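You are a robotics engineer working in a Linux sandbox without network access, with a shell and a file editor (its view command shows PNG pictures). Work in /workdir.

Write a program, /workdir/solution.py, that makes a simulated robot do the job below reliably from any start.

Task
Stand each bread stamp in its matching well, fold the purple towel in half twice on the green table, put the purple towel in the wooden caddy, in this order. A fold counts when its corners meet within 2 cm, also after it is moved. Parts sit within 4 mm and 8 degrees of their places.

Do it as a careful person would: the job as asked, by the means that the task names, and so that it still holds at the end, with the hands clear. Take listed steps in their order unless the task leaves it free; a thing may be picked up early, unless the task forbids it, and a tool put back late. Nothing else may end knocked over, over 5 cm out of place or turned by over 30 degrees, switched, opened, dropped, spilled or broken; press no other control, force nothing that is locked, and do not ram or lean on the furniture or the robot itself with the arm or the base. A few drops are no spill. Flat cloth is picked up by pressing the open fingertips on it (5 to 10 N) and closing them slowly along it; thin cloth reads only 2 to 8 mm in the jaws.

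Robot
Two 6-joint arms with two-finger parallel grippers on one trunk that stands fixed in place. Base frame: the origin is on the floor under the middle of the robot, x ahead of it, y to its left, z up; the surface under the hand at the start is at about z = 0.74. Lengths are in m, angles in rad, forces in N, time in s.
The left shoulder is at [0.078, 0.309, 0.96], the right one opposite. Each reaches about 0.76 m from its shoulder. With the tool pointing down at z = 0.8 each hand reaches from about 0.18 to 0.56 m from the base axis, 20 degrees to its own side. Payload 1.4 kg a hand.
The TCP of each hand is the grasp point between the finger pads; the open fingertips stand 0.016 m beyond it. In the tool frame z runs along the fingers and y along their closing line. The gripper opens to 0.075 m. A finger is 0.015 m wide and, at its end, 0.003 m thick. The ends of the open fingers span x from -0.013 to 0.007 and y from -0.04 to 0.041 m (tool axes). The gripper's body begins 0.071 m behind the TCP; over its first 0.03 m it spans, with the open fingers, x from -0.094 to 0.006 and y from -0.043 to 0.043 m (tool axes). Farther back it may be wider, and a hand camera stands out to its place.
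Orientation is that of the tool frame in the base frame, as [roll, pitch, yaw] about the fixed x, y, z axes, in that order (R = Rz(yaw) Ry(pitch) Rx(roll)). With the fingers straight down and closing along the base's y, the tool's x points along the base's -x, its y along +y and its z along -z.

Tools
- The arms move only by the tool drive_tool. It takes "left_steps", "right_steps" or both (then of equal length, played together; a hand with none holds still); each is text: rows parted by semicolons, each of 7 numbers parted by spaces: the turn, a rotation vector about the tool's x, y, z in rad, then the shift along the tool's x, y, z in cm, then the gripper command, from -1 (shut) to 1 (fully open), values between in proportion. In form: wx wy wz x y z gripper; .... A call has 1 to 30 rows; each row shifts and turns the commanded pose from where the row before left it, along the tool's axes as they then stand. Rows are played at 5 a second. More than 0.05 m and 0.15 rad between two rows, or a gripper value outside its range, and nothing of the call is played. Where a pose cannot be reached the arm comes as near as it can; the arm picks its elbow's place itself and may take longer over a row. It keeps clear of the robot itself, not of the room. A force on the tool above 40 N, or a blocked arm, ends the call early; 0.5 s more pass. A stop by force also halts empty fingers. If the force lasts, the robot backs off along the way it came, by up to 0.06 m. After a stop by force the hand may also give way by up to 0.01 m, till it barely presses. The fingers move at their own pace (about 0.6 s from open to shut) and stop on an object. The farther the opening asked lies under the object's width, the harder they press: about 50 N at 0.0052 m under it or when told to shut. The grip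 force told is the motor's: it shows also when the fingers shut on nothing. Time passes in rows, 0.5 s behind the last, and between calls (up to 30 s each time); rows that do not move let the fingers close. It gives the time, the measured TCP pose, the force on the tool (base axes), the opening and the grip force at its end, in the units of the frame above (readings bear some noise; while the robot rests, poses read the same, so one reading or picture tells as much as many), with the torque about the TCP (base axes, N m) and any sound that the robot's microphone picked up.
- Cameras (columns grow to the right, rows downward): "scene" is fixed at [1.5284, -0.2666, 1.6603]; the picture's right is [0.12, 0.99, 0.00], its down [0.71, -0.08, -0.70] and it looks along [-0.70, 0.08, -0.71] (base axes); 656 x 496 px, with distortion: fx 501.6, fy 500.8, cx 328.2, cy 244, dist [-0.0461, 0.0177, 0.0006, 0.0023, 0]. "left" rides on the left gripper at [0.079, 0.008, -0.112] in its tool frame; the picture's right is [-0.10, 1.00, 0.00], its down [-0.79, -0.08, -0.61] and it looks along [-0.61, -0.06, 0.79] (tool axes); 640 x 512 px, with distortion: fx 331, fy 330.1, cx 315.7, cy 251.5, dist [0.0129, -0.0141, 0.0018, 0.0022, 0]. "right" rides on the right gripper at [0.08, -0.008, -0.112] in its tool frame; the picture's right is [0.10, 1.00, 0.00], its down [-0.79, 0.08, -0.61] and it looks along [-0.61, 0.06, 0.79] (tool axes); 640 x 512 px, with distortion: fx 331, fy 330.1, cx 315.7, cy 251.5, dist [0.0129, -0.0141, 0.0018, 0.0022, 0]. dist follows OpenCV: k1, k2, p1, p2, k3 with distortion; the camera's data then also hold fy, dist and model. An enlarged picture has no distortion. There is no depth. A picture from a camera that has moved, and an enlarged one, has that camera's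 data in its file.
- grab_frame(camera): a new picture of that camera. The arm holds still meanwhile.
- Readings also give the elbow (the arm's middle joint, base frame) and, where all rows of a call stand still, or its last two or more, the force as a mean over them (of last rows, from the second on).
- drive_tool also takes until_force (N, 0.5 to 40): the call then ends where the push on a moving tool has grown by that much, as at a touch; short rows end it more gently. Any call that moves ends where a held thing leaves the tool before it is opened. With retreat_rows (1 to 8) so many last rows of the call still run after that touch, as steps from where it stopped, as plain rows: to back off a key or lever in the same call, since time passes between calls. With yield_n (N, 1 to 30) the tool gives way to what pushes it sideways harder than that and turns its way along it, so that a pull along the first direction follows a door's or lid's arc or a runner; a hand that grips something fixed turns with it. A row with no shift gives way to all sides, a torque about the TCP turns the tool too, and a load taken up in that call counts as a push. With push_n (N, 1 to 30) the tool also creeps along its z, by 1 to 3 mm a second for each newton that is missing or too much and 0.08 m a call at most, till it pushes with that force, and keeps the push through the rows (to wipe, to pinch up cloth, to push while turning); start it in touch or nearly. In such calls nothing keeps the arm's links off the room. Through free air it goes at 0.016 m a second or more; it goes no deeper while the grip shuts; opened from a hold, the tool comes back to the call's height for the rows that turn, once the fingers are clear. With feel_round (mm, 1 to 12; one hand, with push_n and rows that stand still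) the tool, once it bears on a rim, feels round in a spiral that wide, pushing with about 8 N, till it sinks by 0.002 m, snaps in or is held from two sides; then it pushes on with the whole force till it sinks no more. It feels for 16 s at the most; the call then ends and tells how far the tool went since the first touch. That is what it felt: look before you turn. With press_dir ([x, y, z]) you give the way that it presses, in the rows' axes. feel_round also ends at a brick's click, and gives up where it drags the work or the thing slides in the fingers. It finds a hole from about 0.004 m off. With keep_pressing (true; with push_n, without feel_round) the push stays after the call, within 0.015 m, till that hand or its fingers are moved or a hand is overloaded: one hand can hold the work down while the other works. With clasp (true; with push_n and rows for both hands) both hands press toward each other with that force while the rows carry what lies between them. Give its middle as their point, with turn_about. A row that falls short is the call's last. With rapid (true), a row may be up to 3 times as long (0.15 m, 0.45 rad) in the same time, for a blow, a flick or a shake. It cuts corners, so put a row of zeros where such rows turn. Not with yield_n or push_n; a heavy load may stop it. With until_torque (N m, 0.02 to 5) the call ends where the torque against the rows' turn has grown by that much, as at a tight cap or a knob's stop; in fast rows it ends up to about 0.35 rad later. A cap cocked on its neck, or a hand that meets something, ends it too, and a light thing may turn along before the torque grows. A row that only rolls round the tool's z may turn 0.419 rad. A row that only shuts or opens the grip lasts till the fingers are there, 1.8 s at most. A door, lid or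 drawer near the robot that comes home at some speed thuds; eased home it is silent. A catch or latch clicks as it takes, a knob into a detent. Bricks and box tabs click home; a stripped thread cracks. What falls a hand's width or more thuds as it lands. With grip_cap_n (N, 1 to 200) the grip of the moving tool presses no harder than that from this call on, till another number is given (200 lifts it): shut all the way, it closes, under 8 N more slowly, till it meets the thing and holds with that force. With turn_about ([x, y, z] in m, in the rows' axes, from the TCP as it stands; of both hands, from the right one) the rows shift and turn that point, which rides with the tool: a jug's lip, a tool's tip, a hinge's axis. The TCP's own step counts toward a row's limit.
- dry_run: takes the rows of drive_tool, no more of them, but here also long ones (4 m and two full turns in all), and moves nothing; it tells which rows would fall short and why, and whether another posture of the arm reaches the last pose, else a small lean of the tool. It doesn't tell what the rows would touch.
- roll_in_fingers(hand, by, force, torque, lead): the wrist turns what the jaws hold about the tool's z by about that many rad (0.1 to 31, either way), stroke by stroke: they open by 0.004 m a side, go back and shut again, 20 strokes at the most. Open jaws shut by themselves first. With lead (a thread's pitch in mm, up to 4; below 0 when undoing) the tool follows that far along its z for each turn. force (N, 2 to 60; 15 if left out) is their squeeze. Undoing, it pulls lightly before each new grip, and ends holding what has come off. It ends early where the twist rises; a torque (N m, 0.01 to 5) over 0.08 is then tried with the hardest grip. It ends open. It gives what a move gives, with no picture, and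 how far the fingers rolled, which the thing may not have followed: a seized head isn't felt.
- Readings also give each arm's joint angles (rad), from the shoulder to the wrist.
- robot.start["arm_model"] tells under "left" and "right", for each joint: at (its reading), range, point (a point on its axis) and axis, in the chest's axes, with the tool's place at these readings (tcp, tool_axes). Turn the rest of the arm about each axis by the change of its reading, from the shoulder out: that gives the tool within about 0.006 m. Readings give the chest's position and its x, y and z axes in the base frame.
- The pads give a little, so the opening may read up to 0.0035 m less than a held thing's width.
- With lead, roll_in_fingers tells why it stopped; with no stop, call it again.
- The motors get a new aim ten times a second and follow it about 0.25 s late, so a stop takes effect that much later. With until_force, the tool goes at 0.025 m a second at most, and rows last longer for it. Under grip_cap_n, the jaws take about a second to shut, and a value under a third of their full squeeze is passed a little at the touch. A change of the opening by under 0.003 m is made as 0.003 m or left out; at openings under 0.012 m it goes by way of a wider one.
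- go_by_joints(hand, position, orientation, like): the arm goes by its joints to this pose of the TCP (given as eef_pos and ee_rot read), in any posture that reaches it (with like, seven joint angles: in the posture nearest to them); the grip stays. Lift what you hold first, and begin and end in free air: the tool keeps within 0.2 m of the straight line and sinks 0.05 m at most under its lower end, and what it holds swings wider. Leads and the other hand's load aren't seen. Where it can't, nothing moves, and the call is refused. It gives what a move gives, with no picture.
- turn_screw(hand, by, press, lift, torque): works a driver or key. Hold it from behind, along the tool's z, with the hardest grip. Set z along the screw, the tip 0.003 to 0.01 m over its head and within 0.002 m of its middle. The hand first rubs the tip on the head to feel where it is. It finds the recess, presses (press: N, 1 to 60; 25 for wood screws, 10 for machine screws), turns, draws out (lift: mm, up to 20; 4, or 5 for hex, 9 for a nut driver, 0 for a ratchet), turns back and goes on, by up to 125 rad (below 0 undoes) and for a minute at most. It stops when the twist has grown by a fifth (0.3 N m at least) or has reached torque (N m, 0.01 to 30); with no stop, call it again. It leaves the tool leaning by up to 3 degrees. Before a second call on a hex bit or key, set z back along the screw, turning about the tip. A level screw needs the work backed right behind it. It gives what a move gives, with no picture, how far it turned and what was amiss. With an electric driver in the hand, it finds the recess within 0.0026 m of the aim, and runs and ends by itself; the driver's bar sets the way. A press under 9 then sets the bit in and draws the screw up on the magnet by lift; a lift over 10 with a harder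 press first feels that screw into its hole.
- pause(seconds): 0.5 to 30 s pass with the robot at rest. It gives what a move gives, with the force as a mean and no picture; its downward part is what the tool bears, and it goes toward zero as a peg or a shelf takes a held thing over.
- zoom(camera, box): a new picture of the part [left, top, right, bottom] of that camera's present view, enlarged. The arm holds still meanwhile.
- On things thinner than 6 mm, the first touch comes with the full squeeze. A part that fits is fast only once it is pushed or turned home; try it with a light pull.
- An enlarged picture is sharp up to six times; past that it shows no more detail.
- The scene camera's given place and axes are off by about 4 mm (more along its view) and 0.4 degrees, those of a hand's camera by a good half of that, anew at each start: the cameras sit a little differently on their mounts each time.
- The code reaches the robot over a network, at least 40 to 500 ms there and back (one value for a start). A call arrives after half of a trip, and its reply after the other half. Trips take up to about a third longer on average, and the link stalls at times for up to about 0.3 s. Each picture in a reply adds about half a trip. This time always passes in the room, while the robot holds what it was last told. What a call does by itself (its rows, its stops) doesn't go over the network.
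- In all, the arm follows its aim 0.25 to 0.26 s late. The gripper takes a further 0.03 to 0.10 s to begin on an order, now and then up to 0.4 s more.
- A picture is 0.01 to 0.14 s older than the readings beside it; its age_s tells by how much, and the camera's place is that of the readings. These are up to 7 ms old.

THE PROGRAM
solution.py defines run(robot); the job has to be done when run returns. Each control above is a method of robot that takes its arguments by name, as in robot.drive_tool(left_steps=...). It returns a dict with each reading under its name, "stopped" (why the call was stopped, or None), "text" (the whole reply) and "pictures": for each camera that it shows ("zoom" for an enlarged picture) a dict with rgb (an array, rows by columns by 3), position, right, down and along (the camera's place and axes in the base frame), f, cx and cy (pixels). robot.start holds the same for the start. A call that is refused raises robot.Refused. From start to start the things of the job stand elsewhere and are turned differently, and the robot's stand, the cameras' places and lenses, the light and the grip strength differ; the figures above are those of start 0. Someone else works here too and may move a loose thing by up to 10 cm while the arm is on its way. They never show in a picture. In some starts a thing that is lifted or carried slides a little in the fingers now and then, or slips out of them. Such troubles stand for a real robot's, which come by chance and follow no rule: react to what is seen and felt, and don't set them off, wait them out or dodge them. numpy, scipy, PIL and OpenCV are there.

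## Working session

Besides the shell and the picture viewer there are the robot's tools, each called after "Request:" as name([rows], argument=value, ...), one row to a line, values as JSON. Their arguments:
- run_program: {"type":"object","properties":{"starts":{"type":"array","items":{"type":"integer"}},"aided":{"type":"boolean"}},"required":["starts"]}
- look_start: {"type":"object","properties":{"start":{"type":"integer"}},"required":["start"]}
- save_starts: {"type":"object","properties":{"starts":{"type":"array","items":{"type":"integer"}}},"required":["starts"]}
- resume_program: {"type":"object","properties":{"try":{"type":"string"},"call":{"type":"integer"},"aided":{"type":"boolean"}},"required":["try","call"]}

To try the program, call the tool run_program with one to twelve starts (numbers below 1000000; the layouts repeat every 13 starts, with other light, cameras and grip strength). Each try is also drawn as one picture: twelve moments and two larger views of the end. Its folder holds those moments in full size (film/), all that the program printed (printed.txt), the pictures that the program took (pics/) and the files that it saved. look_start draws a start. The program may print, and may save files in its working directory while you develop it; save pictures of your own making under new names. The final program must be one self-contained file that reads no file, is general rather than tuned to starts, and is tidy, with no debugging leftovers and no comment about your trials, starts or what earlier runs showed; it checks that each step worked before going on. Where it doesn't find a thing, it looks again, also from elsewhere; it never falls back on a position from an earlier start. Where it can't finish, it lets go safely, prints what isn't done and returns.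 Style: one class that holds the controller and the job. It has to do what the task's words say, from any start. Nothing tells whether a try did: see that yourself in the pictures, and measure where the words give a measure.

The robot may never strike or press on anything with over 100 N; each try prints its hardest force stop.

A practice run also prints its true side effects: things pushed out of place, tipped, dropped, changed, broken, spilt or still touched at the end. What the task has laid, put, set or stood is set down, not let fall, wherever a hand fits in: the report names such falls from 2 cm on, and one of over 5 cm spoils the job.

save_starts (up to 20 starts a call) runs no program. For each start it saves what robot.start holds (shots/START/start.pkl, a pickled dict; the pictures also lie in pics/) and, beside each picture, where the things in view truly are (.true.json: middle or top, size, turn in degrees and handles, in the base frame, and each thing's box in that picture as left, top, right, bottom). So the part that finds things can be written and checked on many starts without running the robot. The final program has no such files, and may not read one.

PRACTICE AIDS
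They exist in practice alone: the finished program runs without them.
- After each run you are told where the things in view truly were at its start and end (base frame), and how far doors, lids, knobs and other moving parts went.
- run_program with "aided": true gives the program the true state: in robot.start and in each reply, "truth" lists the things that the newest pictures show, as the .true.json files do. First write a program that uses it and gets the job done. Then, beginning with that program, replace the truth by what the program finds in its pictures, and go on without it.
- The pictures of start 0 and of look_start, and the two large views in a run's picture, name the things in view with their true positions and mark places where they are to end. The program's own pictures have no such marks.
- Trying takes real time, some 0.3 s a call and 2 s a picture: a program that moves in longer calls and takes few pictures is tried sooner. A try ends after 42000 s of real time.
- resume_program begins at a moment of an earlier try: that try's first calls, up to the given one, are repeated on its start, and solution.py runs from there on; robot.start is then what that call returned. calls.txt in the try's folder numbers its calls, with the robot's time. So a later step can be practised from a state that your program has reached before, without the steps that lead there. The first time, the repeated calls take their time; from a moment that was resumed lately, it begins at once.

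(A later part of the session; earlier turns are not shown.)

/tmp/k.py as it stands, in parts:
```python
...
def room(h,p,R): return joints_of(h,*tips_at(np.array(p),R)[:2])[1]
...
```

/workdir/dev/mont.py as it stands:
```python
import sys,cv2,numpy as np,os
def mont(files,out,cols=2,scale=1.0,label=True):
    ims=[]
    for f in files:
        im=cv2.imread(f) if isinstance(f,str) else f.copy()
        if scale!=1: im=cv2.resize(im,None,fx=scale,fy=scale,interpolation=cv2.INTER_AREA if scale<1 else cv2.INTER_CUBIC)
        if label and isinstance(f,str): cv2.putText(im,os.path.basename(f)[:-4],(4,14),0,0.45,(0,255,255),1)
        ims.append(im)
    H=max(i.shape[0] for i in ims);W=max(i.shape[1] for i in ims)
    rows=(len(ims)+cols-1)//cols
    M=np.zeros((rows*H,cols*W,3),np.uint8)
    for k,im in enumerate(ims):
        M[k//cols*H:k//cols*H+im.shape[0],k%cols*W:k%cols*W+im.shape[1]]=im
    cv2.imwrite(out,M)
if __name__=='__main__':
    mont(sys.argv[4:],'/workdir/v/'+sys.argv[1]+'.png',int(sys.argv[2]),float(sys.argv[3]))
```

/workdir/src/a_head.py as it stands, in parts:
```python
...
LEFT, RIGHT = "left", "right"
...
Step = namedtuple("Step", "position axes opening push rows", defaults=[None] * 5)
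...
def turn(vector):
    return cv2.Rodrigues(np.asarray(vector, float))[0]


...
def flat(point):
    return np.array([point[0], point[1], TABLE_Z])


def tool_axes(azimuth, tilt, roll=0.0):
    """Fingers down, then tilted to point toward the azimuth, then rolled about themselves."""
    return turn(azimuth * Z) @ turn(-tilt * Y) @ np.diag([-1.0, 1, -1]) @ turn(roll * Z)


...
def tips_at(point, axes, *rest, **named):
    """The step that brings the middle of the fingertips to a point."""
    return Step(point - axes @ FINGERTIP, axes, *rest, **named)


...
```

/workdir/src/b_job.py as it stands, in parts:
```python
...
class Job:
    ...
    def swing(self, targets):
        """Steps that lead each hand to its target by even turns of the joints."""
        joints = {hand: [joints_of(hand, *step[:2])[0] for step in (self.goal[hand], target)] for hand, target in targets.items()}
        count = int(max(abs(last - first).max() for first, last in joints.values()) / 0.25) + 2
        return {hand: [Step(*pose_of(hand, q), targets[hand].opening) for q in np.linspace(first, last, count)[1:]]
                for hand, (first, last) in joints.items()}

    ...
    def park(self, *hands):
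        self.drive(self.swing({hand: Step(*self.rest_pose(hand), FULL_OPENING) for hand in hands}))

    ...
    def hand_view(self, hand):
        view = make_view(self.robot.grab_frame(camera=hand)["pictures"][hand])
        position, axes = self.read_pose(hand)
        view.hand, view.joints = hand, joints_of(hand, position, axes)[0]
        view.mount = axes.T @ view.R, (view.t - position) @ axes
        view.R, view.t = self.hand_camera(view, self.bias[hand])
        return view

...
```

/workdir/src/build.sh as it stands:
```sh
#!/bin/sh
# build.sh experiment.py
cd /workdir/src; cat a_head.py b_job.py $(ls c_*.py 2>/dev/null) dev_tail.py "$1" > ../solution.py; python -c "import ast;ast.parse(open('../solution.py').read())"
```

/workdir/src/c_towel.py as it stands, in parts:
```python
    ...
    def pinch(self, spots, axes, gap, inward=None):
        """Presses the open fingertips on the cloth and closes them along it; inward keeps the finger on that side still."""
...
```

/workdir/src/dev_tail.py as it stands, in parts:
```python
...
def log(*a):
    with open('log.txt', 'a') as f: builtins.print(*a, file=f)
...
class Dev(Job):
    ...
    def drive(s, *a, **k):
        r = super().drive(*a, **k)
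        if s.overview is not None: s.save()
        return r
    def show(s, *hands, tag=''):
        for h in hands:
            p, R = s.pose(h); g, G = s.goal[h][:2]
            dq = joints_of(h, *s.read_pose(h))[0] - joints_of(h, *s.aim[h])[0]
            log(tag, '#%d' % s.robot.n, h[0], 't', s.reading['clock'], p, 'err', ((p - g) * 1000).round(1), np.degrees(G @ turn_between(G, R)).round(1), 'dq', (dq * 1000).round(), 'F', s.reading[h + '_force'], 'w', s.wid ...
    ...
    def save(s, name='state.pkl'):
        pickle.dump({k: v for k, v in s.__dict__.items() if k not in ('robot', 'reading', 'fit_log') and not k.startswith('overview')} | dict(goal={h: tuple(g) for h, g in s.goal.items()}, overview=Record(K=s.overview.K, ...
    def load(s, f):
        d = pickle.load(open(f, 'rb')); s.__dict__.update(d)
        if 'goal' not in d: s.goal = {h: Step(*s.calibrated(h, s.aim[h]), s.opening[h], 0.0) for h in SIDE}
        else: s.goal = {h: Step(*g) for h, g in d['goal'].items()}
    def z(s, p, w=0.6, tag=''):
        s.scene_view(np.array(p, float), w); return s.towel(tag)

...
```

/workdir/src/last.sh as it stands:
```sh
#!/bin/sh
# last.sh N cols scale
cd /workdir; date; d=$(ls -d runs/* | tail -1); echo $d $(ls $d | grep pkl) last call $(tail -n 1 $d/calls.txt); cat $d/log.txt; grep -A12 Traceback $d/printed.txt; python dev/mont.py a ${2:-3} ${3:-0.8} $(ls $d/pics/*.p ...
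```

View /workdir/v/a.png

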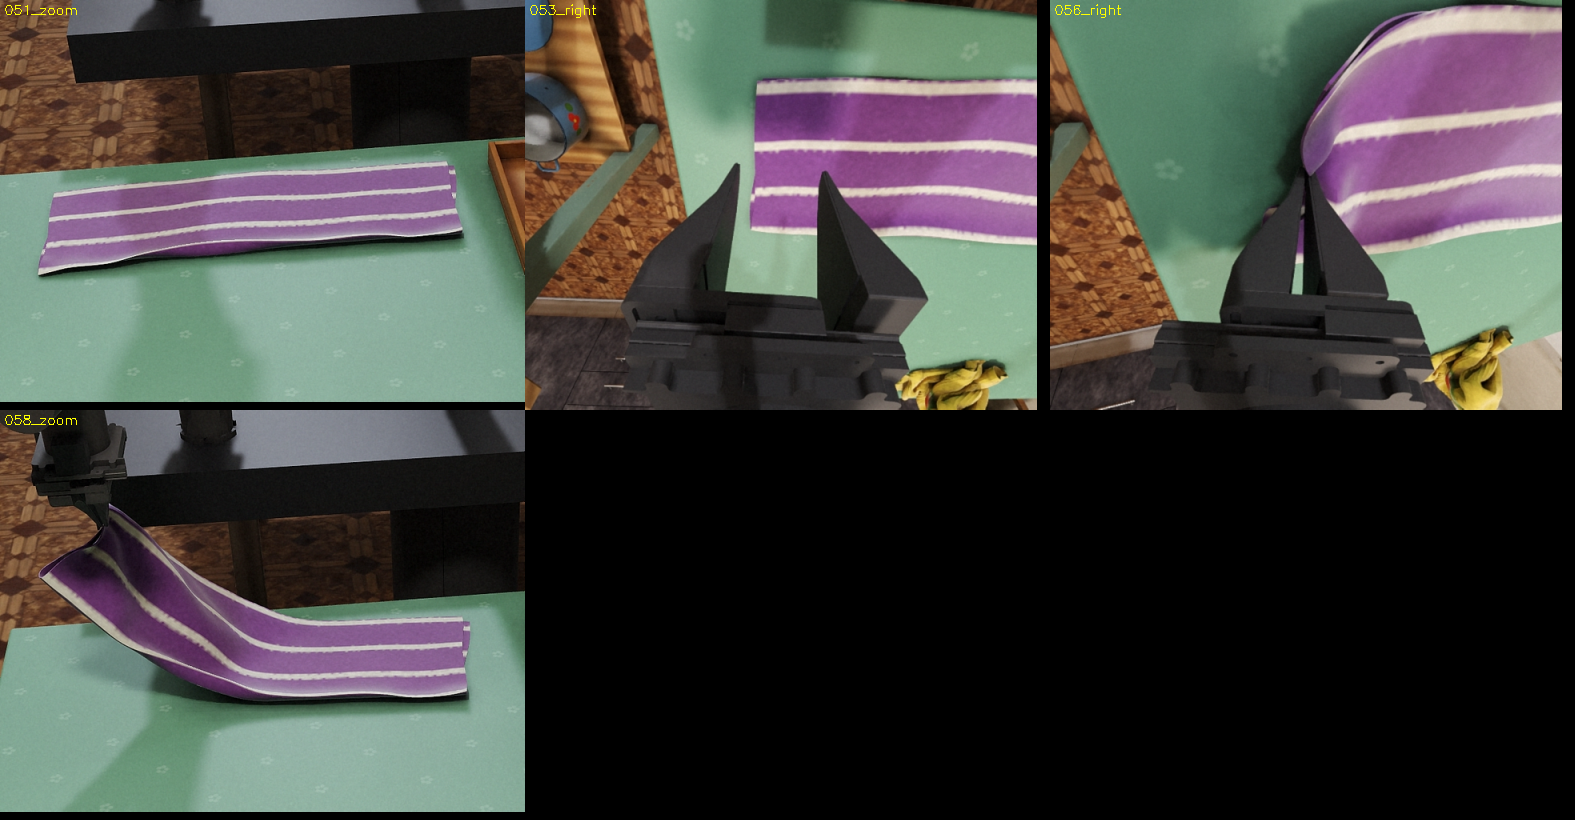

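```bash
cd /workdir/src; cat > e22.py <<'EOF'
def run(robot):
    j = Dev(robot); j.load('/workdir/runs/033_start4/006_state.pkl'); t0 = time.time()
    line = 0.395; y_open = -0.085
    j.drive({RIGHT: [tips_at(flat([line, y_open - 0.363]) + 0.18 * Z, tool_axes(0, 0))]}, pace=0.025)
    C = j.z([0.39, -0.25, 0.8], 0.55, 'up') + j.off; j.save()
    T = flat((C[0] + C[1]) / 2); E = T + [-j.rel[0], j.rel[1], 0]; log('E', E)
    def L(p, a, t, *r, **k):
        while j.room(RIGHT, *tips_at(p, turn(-a * X) @ tool_axes(0, t))[:2]) < 0.04: a -= 0.02
        log(p, a); return tips_at(p, turn(-a * X) @ tool_axes(0, t), *r, **k)
    j.drive({RIGHT: [L(E - 0.2 * Y + 0.17 * Z, 0.1, 0.05), L(E - 0.13 * Y + 0.125 * Z, 0.3, 0.1), L(E - 0.05 * Y + 0.055 * Z, 0.6, 0.15), L(E + 0.012 * Z, 0.8, 0.2)]}, pace=0.025)
    j.show(RIGHT); j.z([0.39, -0.17, 0.75], 0.4, 'down'); j.save()
    j.drive({RIGHT: [L(E + 0.015 * Z, 0.8, 0.2, 0.025, rows=2), Step(rows=1), L(E + 0.02 * Z + 0.04 * Y, 0.65, 0.25, rows=3), L(E + 0.1 * Z + 0.04 * Y, 0.3, 0.3)]})
    j.park(RIGHT); j.z([0.39, -0.19, 0.75], 0.35, 'folded')
    j.drive(j.swing({LEFT: tips_at(flat([line - 0.04, y_open]) + 0.08 * Z, tool_axes(0, 0.2), 0.05)})); j.hand_view(LEFT)
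    log('real', time.time() - t0)
EOF
./build.sh e22.py; cd ..; C="[0.32,-0.075,0.74]" python dev/mock.py runs/033_start4/006_state.pkl $(ls runs/019_start4/pics/*zoom.png | tail -1) 2>&1 | grep -v TEXT
```

```text
E [ 0.3984 -0.103   0.74  ]
[ 0.3984 -0.303   0.91  ] 0.1
[ 0.3984 -0.233   0.865 ] 0.3
[ 0.3984 -0.153   0.795 ] 0.6
[ 0.3984 -0.103   0.752 ] 0.8
[ 0.3984 -0.103   0.755 ] 0.8
[ 0.3984 -0.063   0.76  ] 0.65
[ 0.3984 -0.063   0.84  ] 0.3
real 0.2767064571380615
mock time 14.7
```

Request:
resume_program(try="033_start4", call=44, aided=true)

```text
start 4: the program ran to its end; ended at 110 s after 9 calls; force stops 0; side effects: none; picture: runs/034_start4/film.png
truly, at the start (base frame, m): wooden caddy middle [0.47, 0.19, 0.755], turned 90.0 degrees; smallest bread stamp middle [0.479, 0.393, 0.796], turned 92.0 degrees; small bread stamp middle [0.612, 0.427, 0.796], turned 101.0 degrees; medium bread stamp middle [0.342, 0.416, 0.796], turned -164.0 degrees; large bread stamp middle [0.418, 0.391, 0.796], turned 92.0 degrees; largest bread stamp middle [0.546, 0.395, 0.796], turned 92.0 degrees; purple towel middle [0.457, -0.304, 0.741], its own corners [[0.643, -0.087, 0.741], [0.329, -0.055, 0.742], [0.278, -0.513, 0.741], [0.593, -0.546, 0.74]], 100% lying open; green table top [0.67, 0.07, 0.74], turned 90.0 degrees; wooden caddy top [0.47, 0.154, 0.748], turned 90.0 degrees; stamp board middle [0.482, 0.393, 0.745], turned 92.0 degrees
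truly, at the end (base frame, m): wooden caddy middle [0.47, 0.19, 0.755], turned 90.0 degrees; smallest bread stamp middle [0.479, 0.393, 0.796], turned 92.0 degrees; small bread stamp middle [0.612, 0.427, 0.796], turned 101.0 degrees; medium bread stamp middle [0.342, 0.416, 0.796], turned -164.0 degrees; large bread stamp middle [0.418, 0.391, 0.796], turned 92.0 degrees; largest bread stamp middle [0.546, 0.395, 0.796], turned 92.0 degrees; purple towel middle [0.387, -0.194, 0.746], its own corners [[0.318, -0.073, 0.741], [0.311, -0.081, 0.743], [0.345, -0.075, 0.744], [0.331, -0.084, 0.747]], 26% lying open; green table top [0.67, 0.07, 0.74], turned 90.0 degrees; wooden caddy top [0.47, 0.154, 0.748], turned 90.0 degrees
truly, parts that move: noodle machine crank turns from 0 (shut) to 360 (open) degrees: -0 at the start, -0 to -0 on the way, -0 at the end
```

```bash
cd /workdir; src/last.sh 4 2 0.8 2>&1 | cut -c1-300 | grep -v '^\['
```

```text
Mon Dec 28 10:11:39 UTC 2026
runs/034_start4 001_state.pkl 002_state.pkl 003_state.pkl 004_state.pkl 005_state.pkl 006_state.pkl 008_state.pkl last call 53 109.5 s grab_frame
TOWEL up #2 [[0.323, -0.082, 0.741], [0.316, -0.09, 0.743], [0.34, -0.455, 0.935], [0.338, -0.463, 0.924]] d01,02,03,12,13,23 [ 11. 421. 423. 413. 415.  14.] top 0.94 open 0.41
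E [ 0.3979 -0.114   0.74  ]
 #3 r t 98.9 [ 0.3932 -0.1041  0.7671] err [ 1.4 -0.9  4.5] [ 0.4 -0.1 -0.1] dq [ -5. -16.   9.  -2.  -2.  -5.] F [-5.1, -7.5, 2.5] w 0.0022 27.6
TOWEL down #4 [[0.321, -0.077, 0.741], [0.313, -0.085, 0.743], [0.347, -0.08, 0.748], [0.334, -0.089, 0.762]] d01,02,03,12,13,23 [11. 27. 27. 35. 29. 21.] top 0.771 open 0.26
TOWEL folded #7 [[0.318, -0.073, 0.741], [0.311, -0.081, 0.743], [0.345, -0.075, 0.744], [0.331, -0.084, 0.747]] d01,02,03,12,13,23 [11. 27. 18. 35. 21. 17.] top 0.772 open 0.26
real 113.6599509716034
```

View /workdir/v/a.png

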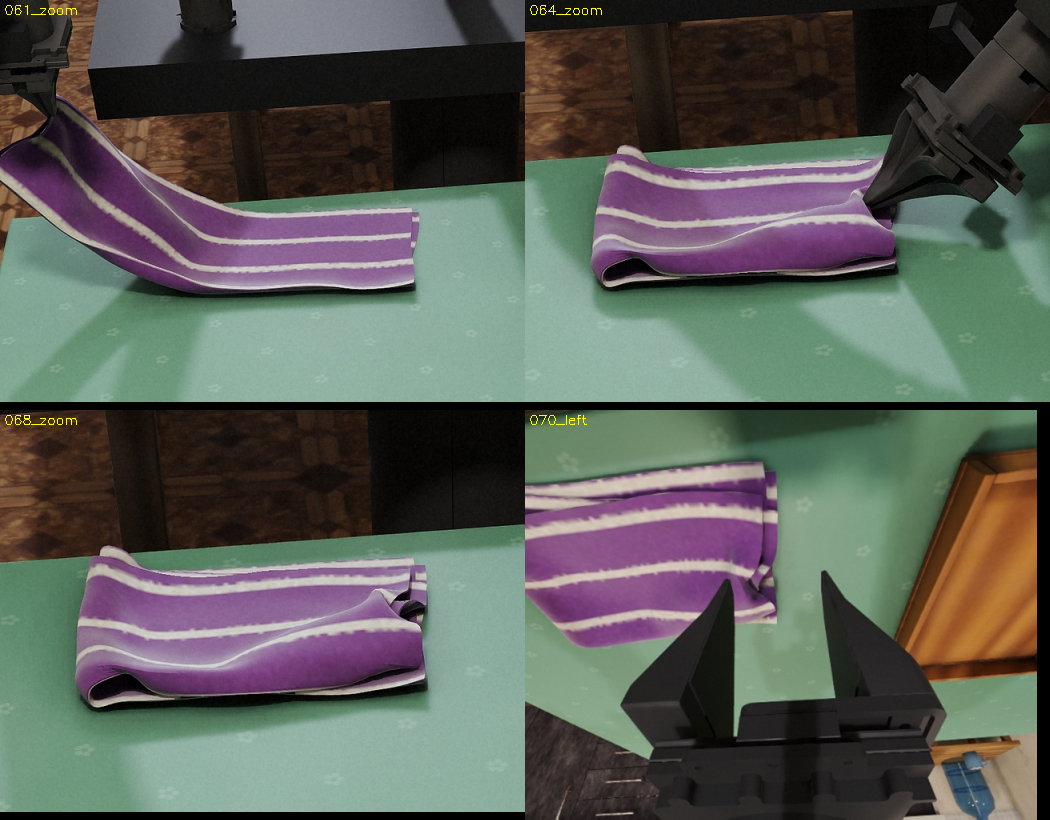

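```bash
cd /workdir/src; cat > e23.py <<'EOF'
def run(robot):
    j = Dev(robot); j.load('/workdir/runs/034_start4/002_state.pkl'); t0 = time.time()
    line = 0.395; y_open = -0.085
    E = flat([0.3945, -0.111])
    def L(p, a, t, *r, **k):
        while j.room(RIGHT, *tips_at(p, turn(-a * X) @ tool_axes(0, t))[:2]) < 0.04: a -= 0.02
        return tips_at(p, turn(-a * X) @ tool_axes(0, t), *r, **k)
    j.drive({RIGHT: [L(E + [-0.005, -0.2, 0.17], 0.0, 0), L(E + [-0.015, -0.11, 0.115], 0.0, 0), L(E + [-0.02, -0.055, 0.065], 0.1, 0)]}, pace=0.025); j.z([0.39, -0.17, 0.76], 0.35, 'half')
    j.drive({RIGHT: [L(E + [-0.025, -0.005, 0.015], 0.3, 0)]}, pace=0.02); j.z([0.39, -0.17, 0.75], 0.35, 'down')
    j.drive({RIGHT: [L(E + [0, 0, 0.007], 0.4, 0)]}, pace=0.015); j.show(RIGHT); j.z([0.39, -0.17, 0.75], 0.35, 'drawn')
    j.drive({RIGHT: [L(E + 0.012 * Z, 0.4, 0.0, 0.03, rows=2), Step(rows=1), L(E + 0.03 * Z + 0.04 * Y, 0.4, 0.1, rows=3), L(E + 0.12 * Z + 0.04 * Y, 0.1, 0.3)]})
    j.z([0.39, -0.19, 0.75], 0.35, 'folded')
    log('real', time.time() - t0)
EOF
./build.sh e23.py; cd ..; python dev/mock.py runs/034_start4/002_state.pkl $(ls runs/019_start4/pics/*zoom.png | tail -1) 2>&1 | grep -v TEXT
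```

```text
real 0.28781652450561523
mock time 8.0
```

Request:
resume_program(try="034_start4", call=46, aided=true)

```text
start 4: the program ran to its end; ended at 104 s after 8 calls; force stops 0; side effects: none; picture: runs/035_start4/film.png
truly, at the start (base frame, m): wooden caddy middle [0.47, 0.19, 0.755], turned 90.0 degrees; smallest bread stamp middle [0.479, 0.393, 0.796], turned 92.0 degrees; small bread stamp middle [0.612, 0.427, 0.796], turned 101.0 degrees; medium bread stamp middle [0.342, 0.416, 0.796], turned -164.0 degrees; large bread stamp middle [0.418, 0.391, 0.796], turned 92.0 degrees; largest bread stamp middle [0.546, 0.395, 0.796], turned 92.0 degrees; purple towel middle [0.457, -0.304, 0.741], its own corners [[0.643, -0.087, 0.741], [0.329, -0.055, 0.742], [0.278, -0.513, 0.741], [0.593, -0.546, 0.74]], 100% lying open; green table top [0.67, 0.07, 0.74], turned 90.0 degrees; wooden caddy top [0.47, 0.154, 0.748], turned 90.0 degrees; stamp board middle [0.482, 0.393, 0.745], turned 92.0 degrees
truly, at the end (base frame, m): wooden caddy middle [0.47, 0.19, 0.755], turned 90.0 degrees; smallest bread stamp middle [0.479, 0.393, 0.796], turned 92.0 degrees; small bread stamp middle [0.612, 0.427, 0.796], turned 101.0 degrees; medium bread stamp middle [0.342, 0.416, 0.796], turned -164.0 degrees; large bread stamp middle [0.418, 0.391, 0.796], turned 92.0 degrees; largest bread stamp middle [0.546, 0.395, 0.796], turned 92.0 degrees; purple towel middle [0.382, -0.194, 0.749], its own corners [[0.336, -0.069, 0.741], [0.328, -0.076, 0.743], [0.342, -0.068, 0.744], [0.332, -0.081, 0.747]], 26% lying open; green table top [0.67, 0.07, 0.74], turned 90.0 degrees; wooden caddy top [0.47, 0.154, 0.748], turned 90.0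 degrees; stamp board middle [0.482, 0.393, 0.745], turned 92.0 degrees
truly, parts that move: noodle machine crank turns from 0 (shut) to 360 (open) degrees: -0 at the start, -0 to -0 on the way, -0 at the end
```

```bash
cd /workdir; src/last.sh 4 2 0.8 2>&1 | cut -c1-300 | grep -v '^\['
```

```text
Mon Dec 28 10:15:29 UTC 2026
runs/035_start4 001_state.pkl 003_state.pkl 005_state.pkl 007_state.pkl last call 54 104.0 s zoom
TOWEL half #2 [[0.324, -0.082, 0.741], [0.316, -0.09, 0.743], [0.315, -0.145, 0.81], [0.311, -0.143, 0.804]] d01,02,03,12,13,23 [11. 94. 89. 87. 81.  7.] top 0.825 open 0.27
TOWEL down #4 [[0.323, -0.077, 0.741], [0.315, -0.084, 0.743], [0.32, -0.081, 0.756], [0.313, -0.09, 0.749]] d01,02,03,12,13,23 [11. 16. 18. 14.  9. 13.] top 0.789 open 0.26
 #5 r t 101.2 [ 0.3918 -0.1039  0.7657] err [0.3 0.8 3.9] [0.2 0.4 0.2] dq [ -1.  -2. -13.  17.  -6.  -5.] F [-5.0, -4.6, 1.0] w 0.0022 27.6
TOWEL drawn #6 [[0.336, -0.07, 0.741], [0.328, -0.076, 0.743], [0.344, -0.072, 0.76], [0.338, -0.08, 0.754]] d01,02,03,12,13,23 [10. 21. 17. 24. 15. 12.] top 0.787 open 0.25
TOWEL folded #8 [[0.336, -0.069, 0.741], [0.328, -0.076, 0.743], [0.342, -0.068, 0.744], [0.332, -0.081, 0.747]] d01,02,03,12,13,23 [11.  7. 14. 16.  8. 17.] top 0.787 open 0.26
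real 93.35882496833801
```

View /workdir/v/a.png

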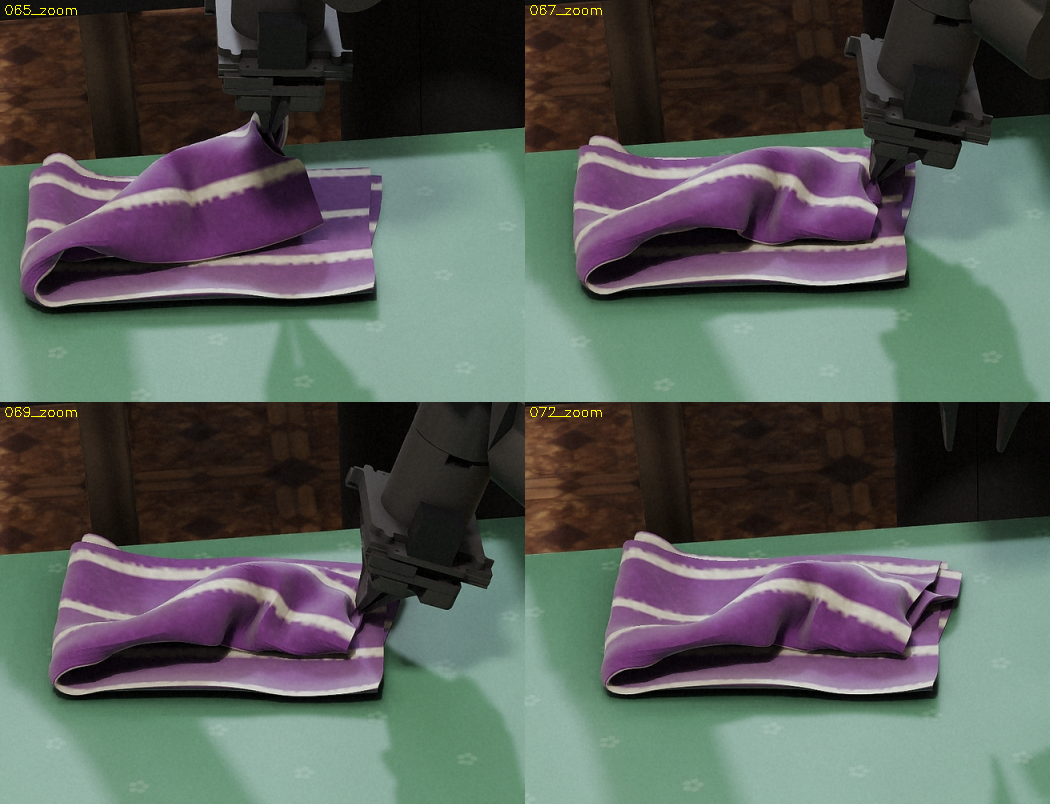

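```bash
cd /workdir/src; cat > e24.py <<'EOF'
def run(robot):
    j = Dev(robot); j.load('/workdir/runs/033_start4/001_state.pkl'); t0 = time.time()
    s, gap = 0.038, 0.048; A = tool_axes(0, 0); corner = flat([0.3229, -0.4595]); line = corner[0] + 0.072; y_open = -0.085
    B = flat([line, -0.461 + s]); M = B - gap / 2 * Y; j.rel = corner - B
    j.drive({RIGHT: [tips_at(M + 0.02 * Z, A, gap)]})
    j.pinch({RIGHT: M}, {RIGHT: A}, gap, {RIGHT: Y}); j.show(RIGHT); j.hand_view(RIGHT)
    j.drive({RIGHT: [tips_at(B + 0.02 * Z, A, push=0, rows=2), tips_at(flat([line, y_open - 0.35]) + 0.18 * Z, A)]}, pace=0.03)
    C = j.z([0.39, -0.3, 0.8], 0.55, 'up') + j.off; j.save()
    T = flat((C[0] + C[1]) / 2); E = T + [-j.rel[0], j.rel[1], 0]; log('E', E)
    def L(p, a, t, *r, **k):
        while j.room(RIGHT, *tips_at(p, turn(-a * X) @ tool_axes(0, t))[:2]) < 0.04: a -= 0.02
        return tips_at(p, turn(-a * X) @ tool_axes(0, t), *r, **k)
    j.drive({RIGHT: [L(E - 0.2 * Y + 0.17 * Z, 0.1, 0.0), L(E - 0.13 * Y + 0.125 * Z, 0.3, 0.05), L(E - 0.05 * Y + 0.055 * Z, 0.7, 0.1)]}, pace=0.025); j.z([0.39, -0.17, 0.76], 0.35, 'half')
    j.drive({RIGHT: [L(E + 0.012 * Z, 0.9, 0.2)]}, pace=0.02)
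    j.show(RIGHT); j.z([0.39, -0.17, 0.75], 0.35, 'down'); j.save()
    j.drive({RIGHT: [L(E + 0.02 * Z, 0.9, 0.2, 0.03, rows=2), Step(rows=1), L(E + 0.025 * Z + 0.05 * Y, 0.7, 0.25, rows=3), L(E + 0.12 * Z + 0.05 * Y, 0.3, 0.3)]})
    j.z([0.39, -0.19, 0.75], 0.35, 'folded')
    log('real', time.time() - t0)
EOF
./build.sh e24.py; cd ..; C="[0.32,-0.075,0.74]" python dev/mock.py runs/033_start4/001_state.pkl $(ls runs/019_start4/pics/*zoom.png | tail -1) 2>&1 | grep -v TEXT
```

```text
E [ 0.3984 -0.114   0.74  ]
real 0.34537458419799805
mock time 13.2
```

Request:
resume_program(try="033_start4", call=40, aided=true)

```text
start 4: the program ran to its end; ended at 102 s after 11 calls; force stops 0; side effects: none; picture: runs/036_start4/film.png
truly, at the start (base frame, m): wooden caddy middle [0.47, 0.19, 0.755], turned 90.0 degrees; smallest bread stamp middle [0.479, 0.393, 0.796], turned 92.0 degrees; small bread stamp middle [0.612, 0.427, 0.796], turned 101.0 degrees; medium bread stamp middle [0.342, 0.416, 0.796], turned -164.0 degrees; large bread stamp middle [0.418, 0.391, 0.796], turned 92.0 degrees; largest bread stamp middle [0.546, 0.395, 0.796], turned 92.0 degrees; purple towel middle [0.457, -0.304, 0.741], its own corners [[0.643, -0.087, 0.741], [0.329, -0.055, 0.742], [0.278, -0.513, 0.741], [0.593, -0.546, 0.74]], 100% lying open; green table top [0.67, 0.07, 0.74], turned 90.0 degrees; wooden caddy top [0.47, 0.154, 0.748], turned 90.0 degrees; stamp board middle [0.482, 0.393, 0.745], turned 92.0 degrees
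truly, at the end (base frame, m): wooden caddy middle [0.47, 0.19, 0.755], turned 90.0 degrees; smallest bread stamp middle [0.479, 0.393, 0.796], turned 92.0 degrees; small bread stamp middle [0.612, 0.427, 0.796], turned 101.0 degrees; medium bread stamp middle [0.342, 0.416, 0.796], turned -164.0 degrees; large bread stamp middle [0.418, 0.391, 0.796], turned 92.0 degrees; largest bread stamp middle [0.546, 0.395, 0.796], turned 92.0 degrees; purple towel middle [0.404, -0.208, 0.745], its own corners [[0.328, -0.096, 0.741], [0.32, -0.104, 0.743], [0.339, -0.093, 0.742], [0.337, -0.108, 0.754]], 27% lying open; green table top [0.67, 0.07, 0.74], turned 90.0 degrees; wooden caddy top [0.47, 0.154, 0.748], turned 90.0 degrees; stamp board middle [0.482, 0.393, 0.745], turned 92.0 degrees
```

```bash
cd /workdir; src/last.sh 5 3 0.8 2>&1 | cut -c1-300 | grep -v '^\['
```

```text
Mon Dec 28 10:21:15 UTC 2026
runs/036_start4 001_state.pkl 002_state.pkl 004_state.pkl 005_state.pkl 006_state.pkl 008_state.pkl 009_state.pkl 010_state.pkl last call 51 101.9 s zoom
 #2 r t 91.2 [ 0.3921 -0.4291  0.754 ] err [ 0.2 -6.1 -0. ] [-1.1  0.2  0.2] dq [ -6. -29. -23.  31.  29.  -9.] F [1.8, -1.3, 7.2] w 0.0036 16.1
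TOWEL up #5 [[0.329, -0.096, 0.741], [0.322, -0.104, 0.743], [0.339, -0.46, 0.925], [0.336, -0.456, 0.922]] d01,02,03,12,13,23 [ 11. 408. 403. 400. 395.   6.] top 0.941 open 0.39
E [ 0.4039 -0.139   0.74  ]
TOWEL half #7 [[0.329, -0.096, 0.741], [0.322, -0.104, 0.743], [0.337, -0.195, 0.799], [0.345, -0.202, 0.778]] d01,02,03,12,13,23 [ 11. 115. 113. 108. 107.  24.] top 0.841 open 0.28
 #8 r t 99.1 [ 0.3989 -0.1271  0.7658] err [1.1 0.1 4.4] [ 0.4 -0.1 -0.1] dq [ -2. -14.   4.   1.  -3.  -4.] F [-5.9, -6.7, 2.4] w 0.0034 14.6
TOWEL down #9 [[0.329, -0.096, 0.741], [0.322, -0.104, 0.743], [0.342, -0.152, 0.76], [0.351, -0.165, 0.748]] d01,02,03,12,13,23 [11. 61. 73. 55. 68. 20.] top 0.804 open 0.26
TOWEL folded #11 [[0.328, -0.096, 0.741], [0.32, -0.104, 0.743], [0.339, -0.093, 0.742], [0.337, -0.108, 0.754]] d01,02,03,12,13,23 [11. 11. 20. 22. 21. 19.] top 0.771 open 0.27
real 179.0192470550537
```

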